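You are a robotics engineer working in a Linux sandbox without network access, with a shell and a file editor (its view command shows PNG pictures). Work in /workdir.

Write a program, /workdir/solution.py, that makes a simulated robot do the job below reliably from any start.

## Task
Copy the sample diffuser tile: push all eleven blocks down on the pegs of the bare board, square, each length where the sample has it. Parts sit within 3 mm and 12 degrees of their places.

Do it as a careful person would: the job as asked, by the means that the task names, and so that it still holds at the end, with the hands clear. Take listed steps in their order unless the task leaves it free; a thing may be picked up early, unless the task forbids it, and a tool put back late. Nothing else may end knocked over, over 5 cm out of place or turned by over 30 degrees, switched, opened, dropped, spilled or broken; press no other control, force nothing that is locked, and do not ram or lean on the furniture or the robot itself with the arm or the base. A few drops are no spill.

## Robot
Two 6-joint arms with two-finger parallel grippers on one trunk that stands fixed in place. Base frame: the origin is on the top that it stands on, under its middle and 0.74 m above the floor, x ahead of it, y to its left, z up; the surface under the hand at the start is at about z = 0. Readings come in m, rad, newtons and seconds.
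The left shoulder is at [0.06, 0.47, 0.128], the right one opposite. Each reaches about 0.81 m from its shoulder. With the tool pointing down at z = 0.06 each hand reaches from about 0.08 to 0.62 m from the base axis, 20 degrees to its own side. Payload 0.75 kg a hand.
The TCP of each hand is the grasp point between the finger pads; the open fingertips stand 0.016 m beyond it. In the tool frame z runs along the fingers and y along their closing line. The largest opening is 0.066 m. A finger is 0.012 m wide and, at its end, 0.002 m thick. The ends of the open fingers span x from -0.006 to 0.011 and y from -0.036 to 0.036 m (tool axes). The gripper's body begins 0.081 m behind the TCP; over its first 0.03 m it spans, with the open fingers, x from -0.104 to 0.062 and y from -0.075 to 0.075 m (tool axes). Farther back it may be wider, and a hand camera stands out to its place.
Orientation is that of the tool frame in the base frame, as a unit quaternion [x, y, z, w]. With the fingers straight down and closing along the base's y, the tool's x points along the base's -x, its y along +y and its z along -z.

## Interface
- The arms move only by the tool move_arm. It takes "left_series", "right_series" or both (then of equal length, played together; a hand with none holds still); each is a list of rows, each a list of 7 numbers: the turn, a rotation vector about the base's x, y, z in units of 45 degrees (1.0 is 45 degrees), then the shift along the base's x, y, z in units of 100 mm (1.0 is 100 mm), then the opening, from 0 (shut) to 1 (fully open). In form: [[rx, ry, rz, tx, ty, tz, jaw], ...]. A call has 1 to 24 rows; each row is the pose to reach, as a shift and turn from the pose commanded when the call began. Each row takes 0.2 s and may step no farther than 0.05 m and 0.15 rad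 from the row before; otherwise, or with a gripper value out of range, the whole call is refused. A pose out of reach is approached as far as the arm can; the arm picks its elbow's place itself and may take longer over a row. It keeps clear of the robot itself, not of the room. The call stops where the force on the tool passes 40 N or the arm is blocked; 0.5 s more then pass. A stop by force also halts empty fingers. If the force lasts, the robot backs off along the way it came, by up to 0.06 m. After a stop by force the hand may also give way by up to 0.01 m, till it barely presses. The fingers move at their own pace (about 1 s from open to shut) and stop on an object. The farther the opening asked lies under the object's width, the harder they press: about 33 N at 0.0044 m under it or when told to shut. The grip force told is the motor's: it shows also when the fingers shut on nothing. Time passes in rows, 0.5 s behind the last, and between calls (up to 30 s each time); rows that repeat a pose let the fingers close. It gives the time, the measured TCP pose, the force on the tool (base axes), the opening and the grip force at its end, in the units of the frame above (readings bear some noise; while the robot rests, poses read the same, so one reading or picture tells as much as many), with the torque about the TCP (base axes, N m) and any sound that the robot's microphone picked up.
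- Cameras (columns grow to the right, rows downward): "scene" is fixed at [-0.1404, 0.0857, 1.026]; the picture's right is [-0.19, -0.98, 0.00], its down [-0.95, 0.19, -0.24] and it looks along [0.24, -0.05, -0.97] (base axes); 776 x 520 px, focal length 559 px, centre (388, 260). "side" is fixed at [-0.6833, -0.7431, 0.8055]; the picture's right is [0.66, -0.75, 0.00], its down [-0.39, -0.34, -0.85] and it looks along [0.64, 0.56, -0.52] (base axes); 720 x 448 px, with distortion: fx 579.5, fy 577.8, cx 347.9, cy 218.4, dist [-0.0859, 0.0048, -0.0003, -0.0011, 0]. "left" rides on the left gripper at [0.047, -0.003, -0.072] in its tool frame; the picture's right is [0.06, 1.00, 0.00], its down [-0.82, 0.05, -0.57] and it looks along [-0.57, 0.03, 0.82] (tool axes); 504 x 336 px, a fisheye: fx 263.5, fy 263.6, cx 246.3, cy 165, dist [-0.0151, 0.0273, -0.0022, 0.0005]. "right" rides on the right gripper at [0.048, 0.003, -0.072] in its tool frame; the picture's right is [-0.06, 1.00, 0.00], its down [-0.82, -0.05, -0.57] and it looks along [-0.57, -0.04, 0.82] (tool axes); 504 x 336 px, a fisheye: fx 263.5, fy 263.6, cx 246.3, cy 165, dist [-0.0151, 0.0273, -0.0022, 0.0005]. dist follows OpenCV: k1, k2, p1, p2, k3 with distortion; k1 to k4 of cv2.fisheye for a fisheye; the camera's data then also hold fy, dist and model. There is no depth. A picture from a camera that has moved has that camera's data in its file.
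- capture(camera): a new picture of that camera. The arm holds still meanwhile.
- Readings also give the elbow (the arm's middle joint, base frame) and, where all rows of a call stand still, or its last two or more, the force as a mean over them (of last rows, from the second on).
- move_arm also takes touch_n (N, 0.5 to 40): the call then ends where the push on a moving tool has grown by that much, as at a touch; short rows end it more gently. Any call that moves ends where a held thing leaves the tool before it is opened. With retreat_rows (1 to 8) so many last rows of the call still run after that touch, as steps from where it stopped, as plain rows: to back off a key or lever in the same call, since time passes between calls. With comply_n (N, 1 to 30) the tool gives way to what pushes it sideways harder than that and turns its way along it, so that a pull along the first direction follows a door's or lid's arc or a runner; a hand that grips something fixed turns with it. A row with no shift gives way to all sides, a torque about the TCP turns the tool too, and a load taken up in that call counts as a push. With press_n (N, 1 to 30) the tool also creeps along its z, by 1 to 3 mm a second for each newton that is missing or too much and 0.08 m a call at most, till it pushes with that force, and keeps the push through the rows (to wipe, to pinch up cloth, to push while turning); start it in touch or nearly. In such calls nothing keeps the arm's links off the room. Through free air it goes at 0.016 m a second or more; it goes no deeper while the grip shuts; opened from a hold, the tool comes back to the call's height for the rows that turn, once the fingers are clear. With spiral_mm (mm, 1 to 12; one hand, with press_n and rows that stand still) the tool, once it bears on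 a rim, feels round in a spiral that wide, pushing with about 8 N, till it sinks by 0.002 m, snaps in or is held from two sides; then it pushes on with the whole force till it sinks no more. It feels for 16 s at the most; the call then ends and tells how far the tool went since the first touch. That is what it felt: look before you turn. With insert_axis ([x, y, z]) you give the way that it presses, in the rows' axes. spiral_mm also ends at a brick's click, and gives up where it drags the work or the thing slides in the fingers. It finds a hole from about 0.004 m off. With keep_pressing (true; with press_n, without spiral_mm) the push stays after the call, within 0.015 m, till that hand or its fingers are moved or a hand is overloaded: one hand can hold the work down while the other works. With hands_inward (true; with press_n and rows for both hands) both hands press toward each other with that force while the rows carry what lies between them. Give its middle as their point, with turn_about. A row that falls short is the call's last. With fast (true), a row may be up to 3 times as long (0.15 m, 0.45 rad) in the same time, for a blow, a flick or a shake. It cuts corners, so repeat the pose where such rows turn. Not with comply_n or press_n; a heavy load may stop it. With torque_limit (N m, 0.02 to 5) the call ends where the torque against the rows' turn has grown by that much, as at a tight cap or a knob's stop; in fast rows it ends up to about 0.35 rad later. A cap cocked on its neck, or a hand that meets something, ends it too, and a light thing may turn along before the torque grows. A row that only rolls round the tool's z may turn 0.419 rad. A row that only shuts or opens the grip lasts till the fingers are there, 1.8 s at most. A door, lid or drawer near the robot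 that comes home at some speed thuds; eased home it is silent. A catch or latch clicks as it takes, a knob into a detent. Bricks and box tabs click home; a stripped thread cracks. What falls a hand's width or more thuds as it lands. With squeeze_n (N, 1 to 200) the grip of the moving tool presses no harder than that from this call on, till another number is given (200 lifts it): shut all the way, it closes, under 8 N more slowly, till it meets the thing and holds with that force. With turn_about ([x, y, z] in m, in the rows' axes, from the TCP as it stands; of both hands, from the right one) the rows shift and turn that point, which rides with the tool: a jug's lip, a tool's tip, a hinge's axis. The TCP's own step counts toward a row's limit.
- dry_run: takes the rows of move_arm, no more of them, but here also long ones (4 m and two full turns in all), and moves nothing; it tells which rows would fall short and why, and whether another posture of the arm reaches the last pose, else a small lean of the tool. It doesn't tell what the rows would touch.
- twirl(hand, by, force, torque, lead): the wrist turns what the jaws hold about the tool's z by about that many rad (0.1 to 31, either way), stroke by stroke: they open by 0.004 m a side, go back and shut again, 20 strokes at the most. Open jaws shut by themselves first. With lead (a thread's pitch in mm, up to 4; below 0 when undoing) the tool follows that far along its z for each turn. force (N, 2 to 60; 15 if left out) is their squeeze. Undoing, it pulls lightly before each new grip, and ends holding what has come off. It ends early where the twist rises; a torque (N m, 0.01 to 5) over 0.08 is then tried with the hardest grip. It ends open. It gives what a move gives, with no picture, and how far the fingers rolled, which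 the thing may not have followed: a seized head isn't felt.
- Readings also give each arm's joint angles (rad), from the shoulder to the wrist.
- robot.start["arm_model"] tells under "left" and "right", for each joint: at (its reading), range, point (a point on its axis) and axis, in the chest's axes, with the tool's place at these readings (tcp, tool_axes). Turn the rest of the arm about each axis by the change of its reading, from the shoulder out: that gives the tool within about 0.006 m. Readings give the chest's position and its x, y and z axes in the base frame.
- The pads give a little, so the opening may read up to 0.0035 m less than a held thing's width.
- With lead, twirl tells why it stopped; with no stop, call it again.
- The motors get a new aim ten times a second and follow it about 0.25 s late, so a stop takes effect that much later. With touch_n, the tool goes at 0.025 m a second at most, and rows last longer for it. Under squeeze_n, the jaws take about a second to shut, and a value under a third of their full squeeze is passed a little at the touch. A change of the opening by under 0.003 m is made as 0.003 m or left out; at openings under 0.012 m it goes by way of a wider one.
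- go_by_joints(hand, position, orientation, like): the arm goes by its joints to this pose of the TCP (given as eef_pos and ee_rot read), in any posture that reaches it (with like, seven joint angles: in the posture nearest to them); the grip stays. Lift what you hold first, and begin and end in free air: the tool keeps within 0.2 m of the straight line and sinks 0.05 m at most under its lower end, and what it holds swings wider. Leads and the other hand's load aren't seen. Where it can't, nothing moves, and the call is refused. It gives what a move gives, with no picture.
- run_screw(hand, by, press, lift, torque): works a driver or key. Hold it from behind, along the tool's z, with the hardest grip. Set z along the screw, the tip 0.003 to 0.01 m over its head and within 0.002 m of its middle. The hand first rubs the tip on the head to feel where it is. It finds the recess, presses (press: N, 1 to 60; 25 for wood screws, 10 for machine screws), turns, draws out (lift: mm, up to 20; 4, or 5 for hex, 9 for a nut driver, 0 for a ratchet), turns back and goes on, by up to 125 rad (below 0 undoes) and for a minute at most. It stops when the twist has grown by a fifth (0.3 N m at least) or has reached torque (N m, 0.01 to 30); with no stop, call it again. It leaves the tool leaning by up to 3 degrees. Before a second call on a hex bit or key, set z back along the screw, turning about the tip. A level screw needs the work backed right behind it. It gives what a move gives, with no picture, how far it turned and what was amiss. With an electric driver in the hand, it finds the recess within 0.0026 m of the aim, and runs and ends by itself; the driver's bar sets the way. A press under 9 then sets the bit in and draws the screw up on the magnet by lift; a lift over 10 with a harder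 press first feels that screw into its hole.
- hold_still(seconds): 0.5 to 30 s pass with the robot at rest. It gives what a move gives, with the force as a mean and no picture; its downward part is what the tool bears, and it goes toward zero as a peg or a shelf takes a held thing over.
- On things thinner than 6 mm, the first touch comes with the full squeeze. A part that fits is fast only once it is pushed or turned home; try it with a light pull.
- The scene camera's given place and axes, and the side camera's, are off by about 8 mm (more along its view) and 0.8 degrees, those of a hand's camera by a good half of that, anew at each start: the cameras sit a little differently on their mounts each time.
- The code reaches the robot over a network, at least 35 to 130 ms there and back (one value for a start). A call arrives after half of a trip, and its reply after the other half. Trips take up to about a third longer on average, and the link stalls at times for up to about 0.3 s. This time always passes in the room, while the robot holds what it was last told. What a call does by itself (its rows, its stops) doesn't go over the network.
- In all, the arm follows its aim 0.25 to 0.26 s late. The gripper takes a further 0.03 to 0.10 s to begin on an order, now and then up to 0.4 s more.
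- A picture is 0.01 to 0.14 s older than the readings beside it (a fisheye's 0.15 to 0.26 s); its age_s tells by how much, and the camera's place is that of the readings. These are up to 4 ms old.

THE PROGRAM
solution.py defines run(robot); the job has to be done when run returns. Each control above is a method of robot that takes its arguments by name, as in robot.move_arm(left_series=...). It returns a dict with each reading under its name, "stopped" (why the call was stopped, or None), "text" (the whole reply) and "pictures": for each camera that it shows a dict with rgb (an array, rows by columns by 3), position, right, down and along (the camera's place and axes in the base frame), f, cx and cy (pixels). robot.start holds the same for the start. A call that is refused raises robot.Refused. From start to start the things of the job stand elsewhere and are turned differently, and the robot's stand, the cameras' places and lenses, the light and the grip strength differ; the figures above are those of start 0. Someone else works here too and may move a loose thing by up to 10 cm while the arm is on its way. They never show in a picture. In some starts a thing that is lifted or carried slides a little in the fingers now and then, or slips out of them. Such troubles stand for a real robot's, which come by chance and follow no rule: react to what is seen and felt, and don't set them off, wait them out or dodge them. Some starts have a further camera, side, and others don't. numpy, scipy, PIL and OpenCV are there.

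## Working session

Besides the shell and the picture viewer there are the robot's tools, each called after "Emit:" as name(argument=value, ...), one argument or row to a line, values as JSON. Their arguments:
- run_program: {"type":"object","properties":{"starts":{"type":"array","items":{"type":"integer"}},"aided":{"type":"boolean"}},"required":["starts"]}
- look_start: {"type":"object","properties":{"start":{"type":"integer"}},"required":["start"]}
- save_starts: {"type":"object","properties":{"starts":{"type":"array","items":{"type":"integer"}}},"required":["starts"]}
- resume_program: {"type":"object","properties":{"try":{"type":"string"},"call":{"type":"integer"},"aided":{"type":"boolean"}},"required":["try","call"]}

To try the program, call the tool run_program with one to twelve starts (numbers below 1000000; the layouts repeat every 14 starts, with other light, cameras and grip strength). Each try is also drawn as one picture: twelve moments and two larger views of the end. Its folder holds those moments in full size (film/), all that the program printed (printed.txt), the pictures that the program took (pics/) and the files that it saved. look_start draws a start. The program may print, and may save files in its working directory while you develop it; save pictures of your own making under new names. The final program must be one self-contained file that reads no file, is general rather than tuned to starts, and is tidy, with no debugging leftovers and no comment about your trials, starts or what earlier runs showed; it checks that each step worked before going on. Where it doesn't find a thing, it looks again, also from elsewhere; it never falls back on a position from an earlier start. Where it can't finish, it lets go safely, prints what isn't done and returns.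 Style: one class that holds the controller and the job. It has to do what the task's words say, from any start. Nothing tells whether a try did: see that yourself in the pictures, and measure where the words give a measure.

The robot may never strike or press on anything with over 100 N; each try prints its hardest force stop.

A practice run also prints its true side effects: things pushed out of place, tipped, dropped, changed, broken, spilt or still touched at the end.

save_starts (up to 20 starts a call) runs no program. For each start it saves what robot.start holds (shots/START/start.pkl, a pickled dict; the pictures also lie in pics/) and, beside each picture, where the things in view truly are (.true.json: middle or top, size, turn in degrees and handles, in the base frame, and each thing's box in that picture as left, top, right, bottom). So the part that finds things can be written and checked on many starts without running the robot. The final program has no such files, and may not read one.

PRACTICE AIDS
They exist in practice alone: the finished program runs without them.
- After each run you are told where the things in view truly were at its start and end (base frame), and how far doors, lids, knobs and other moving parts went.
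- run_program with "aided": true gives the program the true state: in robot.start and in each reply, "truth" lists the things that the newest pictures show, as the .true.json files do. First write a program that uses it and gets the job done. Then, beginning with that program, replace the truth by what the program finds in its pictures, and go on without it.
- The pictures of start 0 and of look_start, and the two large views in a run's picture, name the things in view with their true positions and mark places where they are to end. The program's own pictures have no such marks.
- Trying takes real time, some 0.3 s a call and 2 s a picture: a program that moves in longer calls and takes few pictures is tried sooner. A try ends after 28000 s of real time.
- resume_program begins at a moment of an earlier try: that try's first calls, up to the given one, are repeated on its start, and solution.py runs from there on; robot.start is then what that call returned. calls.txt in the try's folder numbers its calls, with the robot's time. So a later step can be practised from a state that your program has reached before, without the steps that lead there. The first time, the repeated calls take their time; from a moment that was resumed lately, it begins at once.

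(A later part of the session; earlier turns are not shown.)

```bash
cd /workdir; cat src/b_see.py
```

```text
# ---------------------------------------------------------------------------------------------- pictures

def camera_pose(picture):
    return frame([picture['right'], picture['down'], picture['along']], picture['position'])


def project(picture, points):
    """Pixels of points given in the camera's frame; far outside the picture for those behind it."""
    depth = np.maximum(points[..., 2:], 1e-4)
    flat = points[..., :2] / depth
    radius = np.linalg.norm(flat, axis=-1, keepdims=True) + 1e-12
    if picture.get('model') == 'fisheye':
        angle = np.arctan(radius)
        flat = flat / radius * angle * np.polyval([*picture['dist'][::-1], 1], angle ** 2)
    elif picture.get('dist') is not None:
        k1, k2, _, _, k3 = picture['dist']
        flat = flat * np.polyval([k3, k2, k1, 1], np.minimum(radius, 1.2) ** 2)
    return flat * (picture['f'], picture.get('fy', picture['f'])) + (picture['cx'], picture['cy'])


def pixels(view, points):
    return project(view.picture, (points - view.T[:3, 3]) @ view.T[:3, :3])


def in_sight(view, points, bodies):
    """Which points the bodies don't hide from the camera."""
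    eye = view.T[:3, 3]
    return np.min([hits(body, eye, points - eye) for body in bodies], 0) > 0.995


def sample(image, spots):
    """Interpolated values of an image at any array of pixels."""
    flat = np.clip(spots, -10, 1e4).astype(np.float32).reshape(-1, 2)
    rows = np.concatenate([flat, np.zeros((512 - len(flat) % 512, 2), np.float32)]).reshape(-1, 512, 2)
    values = cv2.remap(image, rows, None, cv2.INTER_LINEAR, borderMode=cv2.BORDER_CONSTANT)
    return values.reshape(-1, *image.shape[2:])[:len(flat)].reshape(spots.shape[:-1] + image.shape[2:])


def make_view(picture, T, white=None):
    """A picture with the camera's pose and, for each paint, how likely each pixel is to show it."""
    rgb = picture['rgb'].astype(np.float32)
    view = Record(picture=picture, T=T, rgb=cv2.GaussianBlur(rgb, (0, 0), 0.6), clear=np.ones_like(rgb[..., 0]))
    view.clear[:3] = view.clear[-3:] = view.clear[:, :3] = view.clear[:, -3:] = 0
    soft = cv2.GaussianBlur(rgb, (0, 0), 0.9)
    colour = np.log(soft + 5) @ np.float32([[1, 0, 1 / 3], [-1, 1, 1 / 3], [0, -1, 1 / 3]])
    spots = pixels(view, grid(np.arange(-0.06, 0.56, 0.005), np.arange(-0.5, 0.5, 0.005), [0.0]))
    view.white = table_colour(sample(colour, spots)[sample(view.clear, spots) > 0.5], white)
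    colour -= view.white

    # Overexposed wood has lost part of its chroma; give it back.
    burnt = np.clip((soft - 232) / 12, 0, 1) * np.clip(colour[..., 1:2] / 0.04 - 1, 0, 1)
    colour[..., 1] += burnt[..., 1] * np.maximum(0.2 - colour[..., 1], 0)
    colour[..., 0] += burnt[..., 0] * np.maximum(0.5 * colour[..., 1] - colour[..., 0], 0)

    red, yellow, light = cv2.split(colour)
    likeness = {}
    for kind, (r0, y0), (r1, y1), spread, bounds in PAINT:
        along = ((red - r0) * (r1 - r0) + (yellow - y0) * (y1 - y0)) / ((r1 - r0) ** 2 + (y1 - y0) ** 2)
        along = np.clip(along, 0, 1)
        miss = ((red - r0 - along * (r1 - r0)) ** 2 + (yellow - y0 - along * (y1 - y0)) ** 2) / spread ** 2
        miss = 1 + (miss + ((light - np.clip(light, *bounds)) / 0.15) ** 2) / 4
        likeness[kind] = np.maximum(likeness.get(kind, 0), 1 / (miss * miss * miss))
    total = sum(likeness.values()) + 0.03
    view.paint = {kind: value / total for kind, value in likeness.items()}
    view.paint['glare'] = np.clip((soft[..., 0] - 232) / 12, 0, 1)
    return view


def table_colour(colours, known):
    """The commonest nearly grey colour; once that is known, only its brightness is taken anew."""
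    if known is not None:
        alike = (np.hypot(*(colours - known)[:, :2].T) < 0.04) & (np.abs(colours[:, 2] - known[2]) < 0.6)
        return np.float32([*known[:2], np.median(colours[alike, 2])]) if alike.sum() > 100 else known
    colours = colours[colours[:, 2] > np.percentile(colours[:, 2], 90) - 0.8]
    counts, edges, _ = np.histogram2d(colours[:, 0], colours[:, 1], 40, [[-0.25, 0.25]] * 2)
    peak = np.unravel_index(cv2.GaussianBlur(counts, (0, 0), 1.2).argmax(), counts.shape)
    return np.median(colours[np.hypot(*(colours[:, :2] - edges[list(peak)] - 0.006).T) < 0.035], 0)


def cover(view, polygon):
    """Leave a polygon of the picture, and a few pixels round it, out of account."""
    mask = cv2.fillPoly(np.zeros(view.clear.shape, np.uint8), [np.int32(np.round(polygon))], 1)
    free = 1 - cv2.dilate(mask, np.ones((7, 7)))
    view.clear = view.clear * free
    view.paint = {kind: value * free for kind, value in view.paint.items()}


def finger_line(opening, side, places):
    """Points along a finger's outline; whole numbers among the places are its corners."""
    points = np.stack([np.interp(places, np.arange(len(FINGER)), column) for column in FINGER.T], 1)
    return (points - (0, opening / 2, 0)) * (1, side, 1)


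def calibrate_mount(pictures, mount, opening):
    """The hand camera's true pose in the tool frame, from where the dark fingers appear."""
    brightest = np.max([picture['rgb'].max(2) for picture in pictures], 0).astype(np.float32)
    light = np.log(cv2.GaussianBlur(brightest, (0, 0), 0.7) + 10)
    places = np.r_[2:16, 24:30] / 8 + 1 / 16
    points, ahead = (apply(invert(mount), np.concatenate([finger_line(opening, side, places + lead)
                                                          for side in (1, -1)])) for lead in (0, 0.01))
    along = project(pictures[0], ahead) - project(pictures[0], points)
    outward = along[:, ::-1] * (1, -1) / np.linalg.norm(along, axis=1, keepdims=True)
    outward[:len(places)] *= -1
    best = np.zeros(3)
    for step, span in ((0.002, 5), (0.0005, 2), (0.0001, 1)):
        shifts = best + step * grid(*[np.arange(-9, 10)] * 3).reshape(-1, 3)
        spots = project(pictures[0], points + shifts[:, None])
        contrast = sample(light, spots + span * outward) - sample(light, spots - span * outward)
        best = shifts[np.clip(contrast, -0.8, 0.8).mean(1).argmax()]
    return mount @ pose(-best)


# ------------------------------------------------------------------------------- finding things by colour

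def votes(view, kind, points):
    """Near 1 where points show this paint, near -1 where they show the table, else (or unseen) near 0."""
    paint = sum(view.paint[part] for part in BLENDS.get(kind, [kind]))
    return sample(paint - view.paint['table'], pixels(view, points))


def footprints(view, kind, size, known, most, step=0.002):
    """Scores (2 at best) and poses of the likeliest places, off the known bodies, for a box like this."""
    half = np.array(size[:2]) / 2
    soft = 0.003 + 0.08 * half.min()
    feet = grid(*[np.arange(low - 0.1, high + 0.1, step) for low, high in TABLE], [0.0])[:, :, 0]
    levels = size[2] * np.linspace(0.05, 0.95, 2 + int(size[2] / 0.03))
    filled = np.min([votes(view, kind, feet + level * UP) for level in levels], 0)
    reach = int((np.hypot(*half) + 3 * soft) / step)
    window = grid(*[step * np.arange(-reach, reach + 1)] * 2)
    period = np.pi / 2 if size[0] == size[1] else np.pi
    yaws = np.arange(-period / 2, period / 2, soft / half.max() * 0.8)
    scores = []
    for yaw in yaws:
        beyond = (np.abs(window @ on_table(0, 0, yaw)[:2, :2]) - half).max(-1) / soft
        core, ring = np.clip(-beyond, 0, 1) * (beyond > -4), np.clip(beyond, 0, 1) * (beyond < 2.6)
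        inner, outer = (cv2.filter2D(filled, -1, np.float32(part / part.sum())) for part in (core, ring))
        scores.append(inner - outer - 0.5 * np.abs(inner + outer))
    scores = np.array(scores)
    best, found = np.where(vacant(feet, known, 0.6 * half.min()), scores.max(0), np.float32(-2)), []
    for _ in range(most):
        i, j = np.unravel_index(best.argmax(), best.shape)
        found.append((best[i, j], on_table(*feet[i, j, :2], yaws[scores[:, i, j].argmax()])))
        cv2.circle(best, (int(j), int(i)), int(1.6 * half.min() / step), -2, -1)
    return found


def rim_votes(view, body, inset, motions=np.eye(4)):
    """Votes for a ring of columns just within a body's sides (beyond them for a negative inset)."""
    size = body.high - body.low - (2 * inset, 2 * inset, 0)
    feet = grid(*[np.linspace(-s / 2, s / 2, 3 + int(s / 0.04)) for s in size[:2]], [0.0])[:, :, 0]
    feet = np.concatenate([feet[0], feet[-1], feet[1:-1, 0], feet[1:-1, -1]])
    ends = [apply(motions @ body.T, feet + part * size[2] * UP) for part in (0.1, 0.9)]
    return np.minimum(*[votes(view, body.kind, points) for points in ends])


def best_slide(view, bodies, shift, turn=0):
    """The slide over the table, within this shift and turn, that best matches the bodies' colours."""
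    steps = np.arange(-shift, shift + 1e-4, 0.003)
    changes = grid(steps, steps, [0], [0], [0], np.arange(-turn, turn + 1, 5) * DEGREE).reshape(-1, 6)
    motions = shifted(np.eye(4), changes, middle(bodies[0]))
    score = -2 * ((changes[:, :2] / shift) ** 2).sum(1)
    for body in bodies:
        score += rim_votes(view, body, 0.004, motions).sum(1) - rim_votes(view, body, -0.005, motions).sum(1)
    return motions[score.argmax()]


def read_tile(views, T):
    """The block on each cell of a tile at pose T that explains the pictures best, and how well."""
    kinds = list(LENGTH)
    plate, depths, paints = box('beige', PLATE, T), [], []
    probes = apply(T, grid(*[np.arange(-0.09, 0.09, 0.008)] * 2, np.arange(0.01, 0.13, 0.022)).reshape(-1, 3))
    for view in views:
        eye = view.T[:3, 3]
        depths.append([[hits(block(kind, T @ pose(cell)), eye, probes - eye) for kind in kinds] for cell in CELLS]
                      + [[hits(plate, eye, probes - eye)] * len(kinds)])
        paints.append([sample(view.paint[kind], pixels(view, probes)) for kind in kinds + ['table']])
    depths, paints = np.concatenate(depths, -1), np.concatenate(paints, -1)
    gain = paints[:-1] - paints[-1]

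    def merit(choice):
        depth = depths[np.arange(len(choice)), choice]
        seen = gain[choice[depth.argmin(0)], np.arange(depth.shape[1])]
        return (seen - 0.3 * paints.sum(0))[np.isfinite(depth.min(0))].sum()

    choice = np.zeros(len(CELLS) + 1, int)
    for cell in list(range(len(CELLS)))[::-1] * 3:
        trials = [np.where(np.arange(len(choice)) == cell, k, choice) for k in range(len(kinds))]
        choice = max(trials, key=merit)
    blocks = [block(kinds[k], T @ pose(cell)) for k, cell in zip(choice, CELLS)]
    return merit(choice) - merit(0 * choice), [plate] + blocks


def find_sample(view, known):
    """The plate and the blocks of the finished tile."""
    tiles = []
    for (_, T), turn in itertools.product(footprints(view, 'kit', PLATE, known, 2, 0.004), (0, np.pi / 2)):
        T = on_table(*T[:2, 3], wrapped(yaw_of(T) + turn, np.pi))
        tile = [box('beige', PLATE, best_slide(view, [box('kit', PLATE, T)], 0.045, 20) @ T)]
        for _ in range(2):
            tile = read_tile([view], tile[0].T)[1]
            edges = fit(view, tile, [(tile, middle(tile[0]), spread(0.01, yaw=8))])
        tiles.append((read_tile([view], tile[0].T)[0] * share(edges.found) ** 2, tile))
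    return max(tiles, key=lambda pair: pair[0])[1]


def peg_shade(view, board):
    """For each cell, how much the picture varies where a peg would stand."""
    ring = PEG_RADIUS * grid([-1.3, -0.6, 0, 0.6, 1.3], [-1.3, -0.6, 0, 0.6, 1.3], [0, 1, 2]).reshape(-1, 3)
    spots = pixels(view, apply(board.T, CELLS[:, None] + ring))
    light, clear = np.log(sample(view.rgb, spots) + 10), sample(view.clear, spots).min(1)
    return np.where(clear > 0.9, light.std(1).sum(1), 0.2)


def hole_shade(view, body):
    """How much darker the middle of a block's top is than the wood about it; 0 if it isn't in plain view."""
    angles = np.arange(12) * np.pi / 6
    rings = np.c_[np.cos(angles), np.sin(angles), 0 * angles] * [[[0.0028]], [[0.006]]] + body.high[2] * UP
    points, eye = apply(body.T, rings.reshape(-1, 3)), view.T[:3, 3]
    spots, to_eye = pixels(view, points), eye - points.mean(0)
    if to_eye @ body.T[:3, 2] < 0.35 * np.linalg.norm(to_eye) or sample(view.clear, spots).min() < 0.9:
        return 0
    inner, outer = np.log(sample(view.rgb, spots) + 10).mean(1).reshape(2, -1)
    return np.median((outer + np.roll(outer, 6)) / 2 - inner)


def find_sign(view, pattern, known):
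    """The steps of a stair that encloses the sign which shows this pattern; none if it isn't seen."""
    def best_of(places, yaws, patches):
        scores = []
        for yaw in yaws:
            cells = zip(pattern, apply(on_table(0, 0, yaw), (CELLS[:, None, :2] + patches) @ SIGN_FACE + SIGN_MIDDLE))
            scores.append(np.mean([votes(view, kind, places[:, None] + cell) for kind, cell in cells], (0, 2)))
        turn, place = np.unravel_index(np.argmax(scores), np.shape(scores))
        return scores[turn][place], places[place], yaws[turn]

    places = grid(*[np.arange(low, high, 0.008) for low, high in TABLE], [0.0]).reshape(-1, 3)
    score, place, yaw = best_of(places[vacant(places, known, 0.06)], np.arange(-60, 61, 8) * DEGREE, np.zeros((1, 2)))
    steps, patches = np.arange(-0.036, 0.037, 0.003), grid(*[np.linspace(-0.015, 0.015, 4)] * 2).reshape(-1, 2)
    places, yaws = place + grid(steps, steps, [0]).reshape(-1, 3), yaw + np.arange(-20, 21, 2) * DEGREE
    _, place, yaw = best_of(places, yaws, patches)
    return [box('card', (depth, SIGN_WIDTH, height), on_table(*place[:2], yaw) @ pose((x, 0, 0)))
            for x, depth, height in SIGN_STEPS if score > 0.35]


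def find_carton(views, known):
    """A box that encloses the carton, closely if its edges are seen; none if no view shows it."""
    score, T, view = max(((*footprints(view, 'card', CARTON, known, 1, 0.005)[0], view) for view in views),
                         key=lambda result: result[0])
    carton = box('beige', CARTON, T)
    fit(view, [carton], [([carton], middle(carton), spread(0.01, yaw=4))])
    T, pad = (carton.T, 0.006) if carton.seen > 0.6 and view is views[0] else (T, 0.02)
    return [box('card', np.add(CARTON, (2 * pad, 2 * pad, pad)), T)] * int(score > 0.4)


# ------------------------------------------------------------------------------- measuring things by edges

def outline(body, view, spacing):
    """Points on the edges and peg feet that face the camera: body frame, direction, peg number or -1."""
    eye, focal = apply(invert(body.T), [view.T[:3, 3]])[0], view.picture['f']
    bounds, rows = np.array([body.low, body.high]), [np.zeros((0, 7))]
    for k, a, b in itertools.product(range(3), (0, 1), (0, 1)):
        i, j = (k + 1) % 3, (k + 2) % 3
        if (eye[i] > bounds[a, i]) == a or (eye[j] > bounds[b, j]) == b:
            ends = bounds.copy()
            ends[:, i], ends[:, j] = bounds[a, i], bounds[b, j]
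            rays = (ends - eye) / np.linalg.norm(ends - eye, axis=1, keepdims=True)
            count = int(focal * np.linalg.norm(rays[0] - rays[1]) / spacing)
            points = ends[0] + np.outer(np.arange(count) + 0.5, ends[1] - ends[0]) / max(count, 1)
            rows.append(np.c_[points, np.tile([*np.eye(3)[k], -1], (count, 1))])
    for peg in body.pegs:
        to_eye = eye - CELLS[peg]
        radius = focal * PEG_RADIUS / np.linalg.norm(to_eye)
        if radius > 3.5:
            arc = np.arctan2(to_eye[1], to_eye[0]) + np.linspace(-1.4, 1.4, int(3 * radius / spacing) + 2)
            out = np.c_[np.cos(arc), np.sin(arc), 0 * arc]
            rows.append(np.c_[CELLS[peg] + PEG_RADIUS * out, np.cross(UP, out), np.full(len(arc), peg)])
    rows = np.concatenate(rows)
    return rows[:, :3], rows[:, 3:6], rows[:, 6].astype(int)


def find_edges(view, bodies, reach):
    """For points on the visible edges of the bodies: the likeliest places across them, within reach."""
    eye = view.T[:3, 3]
    parts = [outline(body, view, 3.0 if reach < 5 else 5.0) for body in bodies]
    owner = np.concatenate([np.full(len(part[0]), i) for i, part in enumerate(parts)])
    local, along, peg = (np.concatenate(column) for column in zip(*parts))
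    poses = np.array([body.T for body in bodies])[owner]
    points = apply(poses, local[:, None])[:, 0]
    along = (poses[:, :3, :3] @ along[..., None])[..., 0]
    spots = pixels(view, points)
    seen = sample(view.clear, spots) > 0.9
    seen[seen] = in_sight(view, points[seen], bodies)
    owner, local, along, peg, points, spots = (a[seen] for a in (owner, local, along, peg, points, spots))

    tangent = pixels(view, points + 1e-4 * along) - spots
    tangent /= np.linalg.norm(tangent, axis=1, keepdims=True) + 1e-12
    normal = tangent[:, ::-1] * (1, -1)
    offsets = np.arange(-reach - 1, reach + 1.01, 0.5)
    line = spots[:, None] + offsets[:, None] * normal[:, None]
    profile = sum(sample(view.rgb, line + k * tangent[:, None]) for k in (-1, 0, 1)) / 3
    line, light = line[:, 2:-2], profile[:, 1:-1].mean(2)
    slope = np.linalg.norm(profile[:, 2:] - profile[:, :-2], axis=2)
    before, here, after = slope[:, :-2], slope[:, 1:-1], slope[:, 2:]
    peak = (here > before) & (here >= after)
    place = offsets[2:-2] + 0.25 * (before - after) / np.where(peak, before - 2 * here + after, -1)
    strength = here ** 2 / (light[:, 1:-1] + 10)
    weight = peak * (strength > 0.09) * strength / (strength + 0.5) * sample(view.clear, line)
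    weight[peg >= 0] *= (light[:, 2:] < light[:, :-2])[peg >= 0]

    # An edge counts for more where the paints on its two sides are those that the map predicts.
    across = np.cross(along, points - eye)
    across *= np.linalg.norm(points - eye, axis=1, keepdims=True) / view.picture['f'] / (
        np.linalg.norm(across, axis=1, keepdims=True) + 1e-12)
    across *= np.sign(((pixels(view, points + across) - spots) * normal).sum(1, keepdims=True))
    kinds = np.array([body.kind for body in bodies])
    for side in (-2.5, 2.5):
        depth = np.array([hits(body, eye, points + side * across - eye) for body in bodies])
        on_body = np.isfinite(depth.min(0))
        expected = np.where(on_body, kinds[depth.argmin(0)], kinds[owner])
        for kind in set(kinds):
            these = (expected == kind) & (peg < 0)
            match, *alike = (sample(view.paint[paint], line[these] + side * normal[these, None])
                             for paint in [kind] + MISTAKEN[kind])
            weight[these] *= np.where(on_body[these, None], np.clip(2 * match + 0.6 * sum(alike), 0.05, 1),
                                      1 - 0.8 * match)
    best = np.argsort(-weight, 1)[:, :4]
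    return Record(owner=owner, local=local, peg=peg, spots=spots, normal=normal,
                  place=np.take_along_axis(place, best, 1), weight=np.take_along_axis(weight, best, 1))


def fit(view, bodies, groups, reaches=(12, 6, 3, 2)):
    """Move groups of bodies, or the camera, till the bodies' edges lie on those in the picture.

    A group is its members (None for the camera), the point that it turns about, and how far it is
    expected to shift and turn. Returns the edge points, marked by whether an edge was found on them, and
    notes with each body what share of its points that holds for.
    """
    first = [body.T for body in bodies], view.T
    change = np.zeros((len(groups), 6))
    prior = np.concatenate([1 / np.maximum(spread, 1e-7) ** 2 for _, _, spread in groups])
    members = [None if group is None else [bodies.index(body) for body in group] for group, _, _ in groups]
    for reach in reaches:
        edges = find_edges(view, bodies, reach)
        for blur in np.geomspace(0.6 * reach, max(0.45, 0.17 * reach), 4):
            points = apply(np.array([body.T for body in bodies])[edges.owner], edges.local[:, None])[:, 0]
            moved = [((pixels(view, points + step) - edges.spots) * edges.normal).sum(1)
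                     for step in np.r_[np.zeros((1, 3)), 1e-5 * np.eye(3)]]
            slope = (np.stack(moved[1:], 1) - moved[0][:, None]) / 1e-5
            J = np.concatenate([np.c_[slope, np.cross(points - pivot, slope)]
                                * (-1 if group is None else np.isin(edges.owner, group)[:, None])
                                for group, (_, pivot, _) in zip(members, groups)], 1)
            miss = edges.place - moved[0][:, None]
            belief = edges.weight * np.exp(-0.5 * (miss / blur) ** 2)
            total = belief.sum(1)
            weighted = J.T * total / (total + 0.08) / (2 * blur) ** 2
            pull = weighted @ ((belief * miss).sum(1) / (total + 1e-9)) - prior * change.ravel()
            change += np.linalg.solve(weighted @ J + np.diag(prior), pull).reshape(-1, 6)
            poses, view.T = list(first[0]), first[1]
            for group, (_, pivot, _), step in zip(members, groups, change):
                motion = shifted(np.eye(4), step, pivot)
                if group is None:
                    view.T = motion @ view.T
                for i in group or ():
                    poses[i] = motion @ poses[i]
            for body, T in zip(bodies, poses):
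                body.T = T
    edges.found = total > 0.06
    for i, body in enumerate(bodies):
        body.seen = edges.found[edges.owner == i].sum() / max((edges.owner == i).sum(), 16)
    return edges


def edge_field(view, bodies):
    """Which way the edges run that these bodies don't explain, as vectors of twice the angle."""
    fresh = view.clear.copy()
    for spot in find_edges(view, bodies, 2).spots:
        cv2.circle(fresh, np.int32(spot + 0.5), 2, 0, -1)
    dx, dy = (cv2.Sobel(np.log(view.rgb + 10), -1, *order) for order in ((1, 0), (0, 1)))
    field = np.dstack([(dy * dy - dx * dx).sum(2), -2 * (dx * dy).sum(2)])
    field *= fresh[..., None] / (np.linalg.norm(field, axis=2, keepdims=True) + 0.1)
    return cv2.GaussianBlur(field, (0, 0), 3)


def find_tumbled(view, kind, solid, scenery):
    """The best fit, near the camera, for a block that rests at any slant on the table or on solid bodies."""
    eye, half = view.T[:3, 3], np.array([SIDE, SIDE, LENGTH[kind]]) / 2
    sides = np.array([side for side in itertools.product((-1, 0, 1), repeat=3) if side.count(0) == 1])
    places = grid(*[np.arange(low, high, 0.005) for low, high in TABLE], [SIDE / 2]).reshape(-1, 3)
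    places[:, 2] += relief(solid, 0.01)(places)
    places = places[np.linalg.norm(places - eye, axis=1) < 0.4]
    places = places[(votes(view, kind, places[:, None] + 0.007 * sides).mean(1) > 0.4)
                    & np.isinf([hits(body, eye, places - eye) for body in scenery]).all(0)]
    if not len(places):
        return None

    field, turns, scores = edge_field(view, solid), Rotation.random(1000, 0).as_matrix(), []
    lines = half * (sides[:, None] + (sides == 0)[:, None] * np.linspace(-0.7, 0.7, 3)[:, None])
    for R in turns:
        spots = pixels(view, places[:, None, None] + lines @ R.T)
        run = spots[:, :, -1] - spots[:, :, 0]
        length = np.linalg.norm(run, axis=2) + 1e-6
        doubled = np.dstack([run[..., 0] ** 2 - run[..., 1] ** 2, 2 * run[..., 0] * run[..., 1]])
        facing = (((eye - places) @ R)[:, None] * sides > half).any(2)
        along = (sample(field, spots).mean(2) * doubled).sum(2) / length
        scores.append((along * facing).sum(1) / (length * facing).sum(1))

    scores, found, height_at = np.array(scores), [], relief(solid, 0)
    explained = (2 * fit(view, solid, [(None, eye, spread())], (2,)).found - 1).sum()
    for count in (16, 10, 6, 4, 4):
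        near = np.linalg.norm(places - places[scores.max(0).argmax()], axis=1) < 0.025
        for n in np.argsort(-scores[:, near].max(1))[:count]:
            body = block(kind, frame(turns[n].T, places[near][scores[n, near].argmax()]) @ pose(-half[2] * UP))
            for reaches in ((8, 4), (3, 2)):
                edges = fit(view, solid + [body], [([body], middle(body), spread(0.005, 0.01, 10, 10))], reaches)
            own, gain = (edges.owner == len(solid)).sum(), (2 * edges.found - 1).sum() - explained
            if middle(body)[2] > height_at(middle(body)) and own > 40 and gain > own / 2:
                body.T, body.tumbled = max(body.T, other_end(body), key=lambda T: T[2, 2]), True
                found.append(body)
        scores[:, near] = -1
    return max(found, key=lambda body: body.seen, default=None)


def share(found):
    return found.sum() / max(len(found), 30)


def spread(shift=0.0, rise=0.0, tilt=0.0, yaw=0.0):
    return np.array([shift, shift, rise, tilt * DEGREE, tilt * DEGREE, yaw * DEGREE])
```

```bash
cd /workdir; cat src/c_job.py src/d_look.py
```

```text
# --------------------------------------------------------------------------------------------- the robot

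class TileBuilder:
    """The controller of both arms and the job. A step that fails raises RuntimeError and is tried anew."""

    def __init__(self, robot):
        self.robot = robot
        self.arms = [self.make_arm('left', 1), self.make_arm('right', -1)]
        self.take_readings(robot.start)
        self.scene = Record(T=camera_pose(robot.start['pictures']['scene']), white=None)
        self.board = None
        self.pattern, self.seated = {}, {}  # by cell: the length that belongs there, the block that is there
        self.loose, self.sample, self.sign, self.carton = [], [], [], []

    def make_arm(self, name, side):
        start = self.robot.start
        model, chest = start['arm_model'][name], frame(start['chest axes'], start['chest position'])
        at, limits, points, axes = (np.array(model[key])[JOINTS] for key in ('at', 'range', 'point', 'axis'))
        home = chest @ frame(model['tool_axes'], model['tcp'])
        mount = invert(home) @ camera_pose(start['pictures'][name])
        return Record(name=name, side=side, at=at, limits=limits, points=apply(chest, points), home=home,
                      axes=axes @ chest[:3, :3].T / np.linalg.norm(axes, axis=1, keepdims=True),
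                      told_mount=mount, mount=None, white=None, jaw=1.0, held=None, grip=None,
                      aim=at, friction=np.c_[SAG, PLAY], sightings=[], tried=[], balks=0,
                      doubt=np.array([np.diag([0.008 ** 2, (0.3 * play) ** 2]) for play in PLAY]))

    # ----------------------------------------------------------------------------------------- moving

    def take_readings(self, reply):
        for arm in self.arms:
            arm.q = np.array(reply[arm.name + '_joint angles'])[JOINTS]
            arm.opening = reply[arm.name + '_gripper_width']
            arm.force = np.array(reply[arm.name + '_contact_force'])

    def misreading(self, arm, q):
        """The errors of the joints and of the arm's place near these readings, as the pictures have shown."""
        if not arm.sightings:
            return np.zeros(9)
        places, errors = (np.array(column) for column in zip(*arm.sightings))
        apart = (((np.array([q, places[-1]])[:, None] - places) * (1, 1, 1, 1, 1, 0.3)) ** 2).sum(2)
        weights = 1 / (apart + 0.2 ** 2) ** 2
        here, latest = weights @ errors / weights.sum(1, keepdims=True)
        return here + (errors[-1] - latest) * np.exp(-apart[0, -1] / 0.4 ** 2)

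    def tool(self, arm):
        """Where the tool truly is."""
        return corrected(arm, arm.q, self.misreading(arm, arm.q))[0]

    def rows(self, arm, aims):
        poses = forward(arm, np.vstack([arm.aim, aims]))[0]
        change = gap(poses[1:], poses[0])
        for before, turn in zip(change[:, 3:], change[1:, 3:]):
            if before @ turn < -2:  # past half a turn: keep counting the same way round
                turn *= 1 - 2 * np.pi / np.linalg.norm(turn)
        rows = np.c_[change[:, 3:] / (np.pi / 4), 10 * change[:, :3], np.full(len(change), arm.jaw)]
        return {arm.name + '_series': rows.tolist()}

    def play(self, arm, aims, **options):
        """Command a series of joint aims. Returns whether the series ran to its end."""
        poses = forward(arm, np.vstack([arm.aim, aims]))[0]
        counts = 1 + (strides(gap(poses[1:], poses[:-1])) / 1.4).astype(int)
        aims = np.concatenate([np.linspace(a, b, n + 1)[1:] for a, b, n in zip([arm.aim, *aims], aims, counts)])
        for first in range(0, len(aims), 24):
            reply = self.robot.move_arm(**self.rows(arm, aims[first:first + 24]), **options)
            self.take_readings(reply)
            arm.aim = aims[first:first + 24][-1]
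            short = 'out of reach' in reply['text']
            whole = not (short or reply['stopped'])
            arm.tried += arm.tried[-1:] * (2 * short)
            arm.balks = (arm.balks + 1) * short
            if options or not whole:
                self.reset_aim(arm)
            if arm.held and arm.opening < 0.8 * SIDE:
                arm.held, arm.jaw = None, OPENING / FULL_OPENING
                raise RuntimeError('the block slipped out of the hand')
            if not whole:
                return False
        return True

    def reset_aim(self, arm):
        """Command a known pose that keeps the arm where it is, for the rows that follow to count from."""
        for arm.aim in (arm.q + arm.friction[:, 0], arm.q):
            T = forward(arm, arm.aim[None])[0][0]
            try:
                return self.take_readings(self.robot.go_by_joints(
                    hand=arm.name, position=T[:3, 3].tolist(), like=np.insert(arm.aim, 2, 0).tolist(),
                    orientation=Rotation.from_matrix(T[:3, :3]).as_quat().tolist()))
            except self.robot.Refused:
                arm.doubt[:, 0, 0] += PLAY ** 2

    def follow(self, arm, path, free=True):
        """Take the joint readings along a path, aiming beyond it by the lag that friction causes."""
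        lag, way, aims = arm.aim - arm.q, np.zeros(6), []
        for step, q in zip(np.diff(np.vstack([arm.q, path]), axis=0), path):
            moving = np.minimum(np.abs(step) / 0.001, 1)
            way += moving * (np.sign(step) - way)
            lag = lag + moving * (arm.friction[:, 0] + np.sign(step) * arm.friction[:, 1] - lag)
            aims.append(q + lag)
        arm.doubt[:, 0, 0] += (0.01 * np.linalg.norm(path[-1] - arm.q)) ** 2 + (0.2 * SCATTER) ** 2
        if not self.play(arm, np.array(aims + aims[-1:])):
            raise RuntimeError(f'the {arm.name} arm was stopped on its way')
        for j in np.flatnonzero((np.abs(way) > 0.9) & (free and np.linalg.norm(arm.force) < 10)):
            h = np.array([1, way[j]])
            gain = arm.doubt[j] @ h / (h @ arm.doubt[j] @ h + SCATTER[j] ** 2)
            arm.friction[j] += gain * (arm.aim[j] - arm.q[j] - h @ arm.friction[j])
            arm.doubt[j] -= np.outer(gain, h @ arm.doubt[j])
        arm.friction = np.clip(arm.friction, np.c_[SAG - 0.02, 0.4 * PLAY], np.c_[SAG + 0.02, 2 * PLAY])

    def readings_for(self, arm, poses, give=0.06):
        """The joint readings that put the true tool at these poses, in steps as short as rows.

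        A pose that would stretch the arm too far is drawn toward the shoulder, by so much at most.
        """
        q, path = arm.q, []
        for T in np.repeat(in_steps(np.concatenate([self.tool(arm)[None], poses])), 2, axis=0):
            error = self.misreading(arm, q)
            for distance in np.arange(0, give, 0.004):
                joints, reached = inverse(arm, drawn_in(arm, pose([-error[6:]]) @ T, distance), q + error[:6], 0)
                if reached[0] and joints[0, 2] > 0.3:
                    break
            else:
                raise RuntimeError(f'the way is out of reach of the {arm.name} arm')
            q = joints[0] - error[:6]
            path.append(q)
        return np.array(path[1::2])

    def glide(self, arm, *poses):
        self.follow(arm, self.readings_for(arm, np.array(poses)))

    def nudge(self, arm, goal, point, slack, free=True):
        """A small move toward a tool pose, by just those joints that gain more than their scatter costs.

        The slack tells what errors matter, in the turn and in the place of the given point.
        """
        T, J = corrected(arm, arm.q, self.misreading(arm, arm.q))
        lever, wanted = point - T[:3, 3], gap(goal, T)
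        J[:3] += np.cross(J[3:].T, lever).T
        wanted[:3] += np.cross(wanted[3:], lever)
        J, wanted = J / slack[:, None], wanted / slack
        steps = []
        for used in itertools.product((0, 1), repeat=6):
            step = np.linalg.lstsq(J * used, wanted, rcond=None)[0]
            steps.append((((J @ step - wanted) ** 2).sum() + ((J * used * SCATTER) ** 2).sum(), step))
        step = min(steps[1:], key=lambda pair: pair[0])[1]
        step /= max(1, np.abs(step).max() / 0.25)
        count = 1 + int(np.abs(step).max() / 0.04)
        self.follow(arm, arm.q + np.outer(np.arange(1, count + 1) / count, step), free)

    def set_opening(self, arm, opening):
        arm.jaw = opening / FULL_OPENING
        self.play(arm, np.array([arm.aim] * 3))

    def bodies(self):
        return self.tile() + self.loose + self.scenery()

    def scenery(self):
        return self.sample + self.sign + self.carton

    def tile(self):
        return [self.board, *self.seated.values()] if self.board else []

    def route(self, arm, start, goal, load=None, without=None):
        """Tool poses from start to goal that pass round the robot and low over all else, with a load."""
        ends = inverse(arm, np.array([start, goal]))[0]
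        points = gripper_points(FULL_OPENING)
        if load is not None:
            points = np.concatenate([points, load - SLIDE * start[2, :3]])
        along, way = np.linspace(0, 1, 41)[:, None], goal[:3, 3] - start[:3, 3]
        poses = forward(arm, ends[0] + along * (ends[1] - ends[0]))[0]
        poses[:, :3, 3] = start[:3, 3] + along * way
        bulges = grid([0, 0.03, 0.06, 0.1], np.arange(-0.09, 0.1, 0.03), [0]).reshape(-1, 3)
        choices = pose(bulges[:, None] * np.sin(np.pi * along)) @ poses
        crowding = (np.maximum(0.07 - room(arm, choices, points), 0) ** 3).mean(1)
        poses = choices[(crowding + 1e-3 * (bulges ** 2).sum(1)).argmin()]
        places = apply(poses, points)
        lack = (relief([b for b in self.bodies() if b is not without], 0.018)(places) - places[..., 2]).max(1)
        needed = maximum_filter1d(poses[:, 2, 3] + lack + CLEARANCE, 5)
        height = np.maximum(poses[:, 2, 3], needed)
        poses[:, 2, 3] = np.minimum(np.maximum.accumulate(height), np.maximum.accumulate(height[::-1])[::-1])
        return np.concatenate([poses, [goal]])

    def travel(self, arm, goal):
        load = apply(arm.grip @ invert(arm.held.T), corners(arm.held)) if arm.held else None
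        self.glide(arm, *self.route(arm, self.tool(arm), goal, load))

    def make_way(self, arm=None):
        """Park the arms other than this one."""
        for other in self.arms:
            if other is not arm and np.linalg.norm(gap(rest_pose(other), self.tool(other))[:3]) > 0.05:
                self.travel(other, rest_pose(other))

    # ---------------------------------------------------------------------------------------- looking

    def capture(self, camera):
        return self.robot.capture(camera=camera)['pictures'][camera]

    def locate(self, view, doubt, reaches, slide):
        """Fit the camera and the map to a picture.

        If they match badly, begin again from the camera's best slide, then with the tile pushed a little each way.
        """
        tile, bodies = self.tile(), self.tile() + self.loose
        groups = [([body], middle(body), spread(0.0002, yaw=1)) for body in tile[1:]]
        groups += [([body], middle(body), spread(0.003, 0.003 * body.tumbled, 4 * body.tumbled, 4))
                   for body in self.loose]
        groups += [(tile, middle(self.board), spread(0.001, yaw=0.4)), (None, view.T[:3, 3], doubt)]
        before, camera, best = [body.T for body in bodies], view.T, None
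        for wide, push in [(False, 0), (True, 0)] + [(False, 0.004 * quarter[:3, 0]) for quarter in QUARTERS]:
            for body, T in zip(bodies, before):
                body.T = pose(push) @ T if body in tile else T
            view.T = camera
            if wide:
                view.T = invert(best_slide(view, bodies, *slide)) @ camera
            edges = fit(view, bodies, groups, (16, 10, 6, 3, 2) if wide else reaches)
            if best is None or share(edges.found) > share(best[0].found) + 0.05:
                best = edges, view.T, [(body.T, body.seen) for body in bodies]
            if share(edges.found) > 0.85:
                break
        view.edges, view.T, results = best
        view.match = share(view.edges.found)
        view.tile_match = share(view.edges.found[view.edges.owner < len(tile)])
        for body, old, (new, body.seen) in zip(bodies, before, results):
            body.T = new if view.match > 0.45 and (body.seen > 0.55 or body in tile) else old
        for cell, body in self.seated.items():
            body.T = on_table(*apply(self.board.T, CELLS)[cell, :2], yaw_of(body.T)) @ pose(PLATE[2] * UP)

    def hand_view(self, arm):
        """A hand camera's view, without the fingers."""
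        picture = self.capture(arm.name)
        if arm.mount is None:
            arm.mount = calibrate_mount([picture, self.robot.start['pictures'][arm.name]], arm.told_mount,
                                        arm.opening)
        view = make_view(picture, self.tool(arm) @ arm.mount, arm.white)
        arm.white = view.white
        for side in (1, -1):
            line = finger_line(arm.opening, side, np.arange(0, len(FINGER) - 0.9, 0.25))
            cover(view, project(picture, apply(invert(arm.mount), line)))
        return view

    def look(self, arm):
        """Take a hand picture. It corrects the hand's pose, the map and the hold on the block."""
        whole = self.hand_view(arm)
        view = Record(**vars(whole))
        if arm.held:
            arm.held.T = self.tool(arm) @ arm.grip
            spots = pixels(view, apply(arm.held.T, outline(arm.held, view, 8)[0]))
            cover(view, cv2.convexHull(np.float32(spots))[:, 0])
        moved = np.linalg.norm(arm.q - arm.sightings[-1][0]) if arm.sightings else 1
        doubt = min(1, 0.15 + 2 * moved) * spread(0.01, 0.008, 2.5, 2.5)
        slide = (0.02, 0) if arm.sightings else (0.06, 10)
        self.locate(view, doubt, (16, 10, 6, 3, 2) if moved > 0.1 else (6, 3, 2), slide)
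        view.q = arm.q
        if view.match > 0.45:
            self.note_sighting(arm, view)
        if arm.held:
            self.measure_hold(arm, whole)
        return view

    def note_sighting(self, arm, view):
        """Note the likeliest errors that put the hand camera where a view has it."""
        error = np.zeros(9)
        for _ in range(4):
            T, J = corrected(arm, view.q, error)
            J = np.c_[J, np.eye(6, 3)] * MISREADING
            error = MISREADING * (np.linalg.pinv(J) @ (gap(view.T @ invert(arm.mount), T) + J @ (error / MISREADING)))
        arm.sightings = [old for old in arm.sightings if np.linalg.norm(old[0] - view.q) > 0.1] + [(view.q, error)]

    def measure_hold(self, arm, view):
        """Find how the held block sits between the pads, also after it has slid or swung."""
        view.T, to_tool = arm.mount, invert(self.tool(arm))
        behind = [Record(**{**vars(other), 'T': to_tool @ other.T}) for other in self.tile() + self.loose]
        body, before = block(arm.held.kind, None), between_pads(arm.grip)
        freedom = np.r_[0.002, 0.0004, 0.002, np.array([0.5, 3, 0.5]) * DEGREE]

        def refit(start, others, reaches):
            body.T = start
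            found = fit(view, others + [body], [([body], PAD * UP, freedom)], reaches).found.sum()
            moved = np.linalg.norm(corners(body) - corners(block(body.kind, before)), axis=1).mean()
            return Record(merit=body.seen - 6 * min(moved, 0.03), seen=body.seen, found=found, grip=body.T)

        best = refit(before, behind, (5, 3, 2))
        if best.seen < 0.8:
            slides = grid([-0.005, 0, 0.005], [0], np.arange(-0.008, 0.017, 0.004), [0],
                          np.arange(-30, 31, 10) * DEGREE, [0]).reshape(-1, 6)
            other = max((refit(start, [], (10, 5, 2)) for start in shifted(before, slides, PAD * UP)),
                        key=lambda result: result.merit)
            other = refit(between_pads(other.grip), behind, (5, 3, 2))
            best = other if other.merit > best.merit + 0.05 and other.found > best.found + 10 else best
        arm.held.seen, arm.grip = best.seen, best.grip if best.seen > 0.5 else before

    def overviews(self):
        """Views of the whole table: the scene camera's with the arms out of the way, then each hand's."""
        self.make_way()
        view = make_view(self.capture('scene'), self.scene.T, self.scene.white)
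        self.scene.white = view.white
        yield view
        for arm in self.arms:
            self.make_way(arm)
            self.travel(arm, pose((0.2, 0.12 * arm.side, 0.27)) @ DOWN)
            yield self.hand_view(arm)

    def take_stock(self, view):
        """Strike blocks off the map where a picture shows bare table, and add those that it shows anew."""
        self.loose = [body for body in self.loose if body.tumbled or rim_votes(view, body, 0.006).mean() > -0.3]
        self.add_flat(view, False, 0.8)
        if self.pattern:
            self.add_flat(view, True, 0.8)
            for kind in self.lacking():
                body = find_tumbled(view, kind, self.tile() + self.loose, self.scenery())
                if body and body.seen > 0.8:
                    self.add(view, body)
            self.add_flat(view, True, 0.65)
        self.add_flat(view, False, 0.6)

    def add_flat(self, view, lying, needed):
        """Add lacking blocks that stand or lie on the table, if so much of their outline is seen."""
        found = []
        for kind in self.lacking():
            size = (LENGTH[kind], SIDE, SIDE) if lying else (SIDE, SIDE, LENGTH[kind])
            attitudes = QUARTERS[:1 + (LENGTH[kind] < SIDE)] @ laid(kind) if lying else QUARTERS[:1]
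            found += [(score, block(kind, T @ attitude)) for score, T in footprints(view, kind, size, self.bodies(), 6)
                      for attitude in attitudes if score > 0.7]
        for _, body in sorted(found, key=lambda pair: -pair[0]):
            if (body.kind in self.lacking() and vacant(middle(body), self.bodies(), 0.014)
                    and in_sight(view, middle(body), self.scenery())):
                fit(view, self.tile() + self.loose + [body], [([body], middle(body), spread(0.004, yaw=15))],
                    (8, 4, 2, 2))
                if body.seen > needed and rim_votes(view, body, 0.005).mean() > 0.3:
                    self.add(view, body)

    def add(self, view, body):
        body.doubtful = np.linalg.norm(middle(body) - view.T[:3, 3]) > 0.25
        body.hole_unknown = not standing(body)
        self.loose.append(body)

    def lacking(self):
        """The lengths of which fewer blocks are known than the sample has."""
        known = [body.kind for body in self.loose + list(self.seated.values()) + [arm.held for arm in self.arms]
                 if body]
        return [kind for kind in LENGTH if known.count(kind) < list(self.pattern.values()).count(kind)
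                or not self.pattern]

    def search(self):
        """Look from close by for blocks that are lacking: on the board, then all over the table."""
        for station, arm in itertools.product((None, *STATIONS), self.arms[::-1]):
            if self.lacking():
                self.take_stock(self.view_from(arm, *station) if station else self.view_board(arm))

    def view_from(self, arm, place, yaw, lean):
        """A hand's view from a place on its own side."""
        self.make_way(arm)
        place = pose(np.multiply(place, (1, arm.side, 1)), yaw * arm.side * DEGREE * UP)
        self.travel(arm, place @ pose(rotation=(0, -lean * DEGREE, 0)) @ DOWN)
        return self.look(arm)

    def view_board(self, arm):
        """A hand's view of the board and, behind it, of the sample."""
        self.make_way(arm)
        self.travel(arm, pose(self.board.T[:3, 3] + (-0.01, 0.03 * arm.side, 0.2), (0, 12 * DEGREE, 0)) @ DOWN)
        view = self.look(arm)
        if view.match < 0.45:
            raise RuntimeError('the hand does not see the board')
        return view

    def map_scenery(self, views):
        """Map the sign from the first of the views that shows it, and the carton from the best."""
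        known, pattern = [self.board] + self.sample, [body.kind for body in self.sample[1:]]
        self.sign = next(filter(None, (find_sign(view, pattern, known) for view in views)), [])
        self.carton = find_carton(views, known + self.sign)
        self.loose = [body for body in self.loose if vacant(middle(body), self.scenery(), 0)]

    def survey(self):
        """Map the board, the blocks and the things about them, and read the sample."""
        for overview in self.overviews():
            score, T = footprints(overview, 'beige', PLATE, [], 1, 0.003)[0]
            if score > 0.6:
                break
        else:
            raise RuntimeError('the bare board is not to be seen')
        self.board, self.loose, self.sign, self.carton = box('beige', PLATE, T), [], [], []
        fit(overview, [self.board], [([self.board], middle(self.board), spread(0.005, yaw=5))])
        self.sample = find_sample(overview, [self.board])
        self.map_scenery([overview])
        self.take_stock(overview)

        self.board.pegs = list(range(len(CELLS)))
        views, shade = [], np.zeros(len(CELLS))
        for arm in self.arms:
            views.append(self.view_board(arm))
            shade += peg_shade(views[-1], self.board)
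        self.board.pegs.remove(shade.argmin())
        self.centre_map(views, overview)
        self.map_scenery([overview] + [self.view_from(arm, *AHEAD) for arm in self.arms[::-1]])

        for view in [overview] + views:
            fit(view, self.sample, [(None, middle(self.sample[0]), spread(0.005, 0.002, 0.3, 2))])
        kinds = [body.kind for body in read_tile([overview] + views, self.sample[0].T)[1][1:]]
        if LENGTH[kinds[shade.argmin()]] > LENGTH[kinds[::-1][shade.argmin()]]:
            kinds.reverse()
        self.pattern = {cell: kinds[cell] for cell in self.board.pegs}

    def centre_map(self, views, overview):
        """Shift the map, which the scene camera drew, to where the hands place it on average."""
        errors = [gap(forward(arm, view.q[None])[0][0], view.T @ invert(arm.mount))[:3]
                  for arm, view in zip(self.arms, views)]
        shift = pose(np.mean(errors, 0) * (1, 1, 0))
        for thing in self.bodies() + views + [overview, self.scene]:
            thing.T = shift @ thing.T
        for arm, view in zip(self.arms, views):
            self.note_sighting(arm, view)

    def find_board(self, view):
        """Find the board in an overview, also if it has been moved. Tells whether it is seen."""
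        tile, before = self.tile(), self.board.T

        def match():
            return share(fit(view, tile, [(tile, middle(self.board), spread(0.01, yaw=8))]).found), self.board.T

        results = [match()]
        if results[0][0] < 0.75:
            for _, T in [(0, before)] + footprints(view, 'kit', PLATE, self.scenery(), 2, 0.004):
                self.move_tile(on_table(*T[:2, 3], yaw_of(before) + wrapped(yaw_of(T) - yaw_of(before))))
                self.move_tile(best_slide(view, tile, 0.036, 25) @ self.board.T)
                results.append(match())
        best, T = max(results, key=lambda pair: pair[0])
        self.move_tile(T if best > 0.55 else before)
        if np.linalg.norm(gap(self.board.T, before)[:3]) > 0.01:
            for arm in self.arms:  # the later sightings may have taken the board's move for the hand's
                del arm.sightings[1:]
        return best > 0.55

    def move_tile(self, T):
        motion = T @ invert(self.board.T)
        for body in self.tile():
            body.T = motion @ body.T
```

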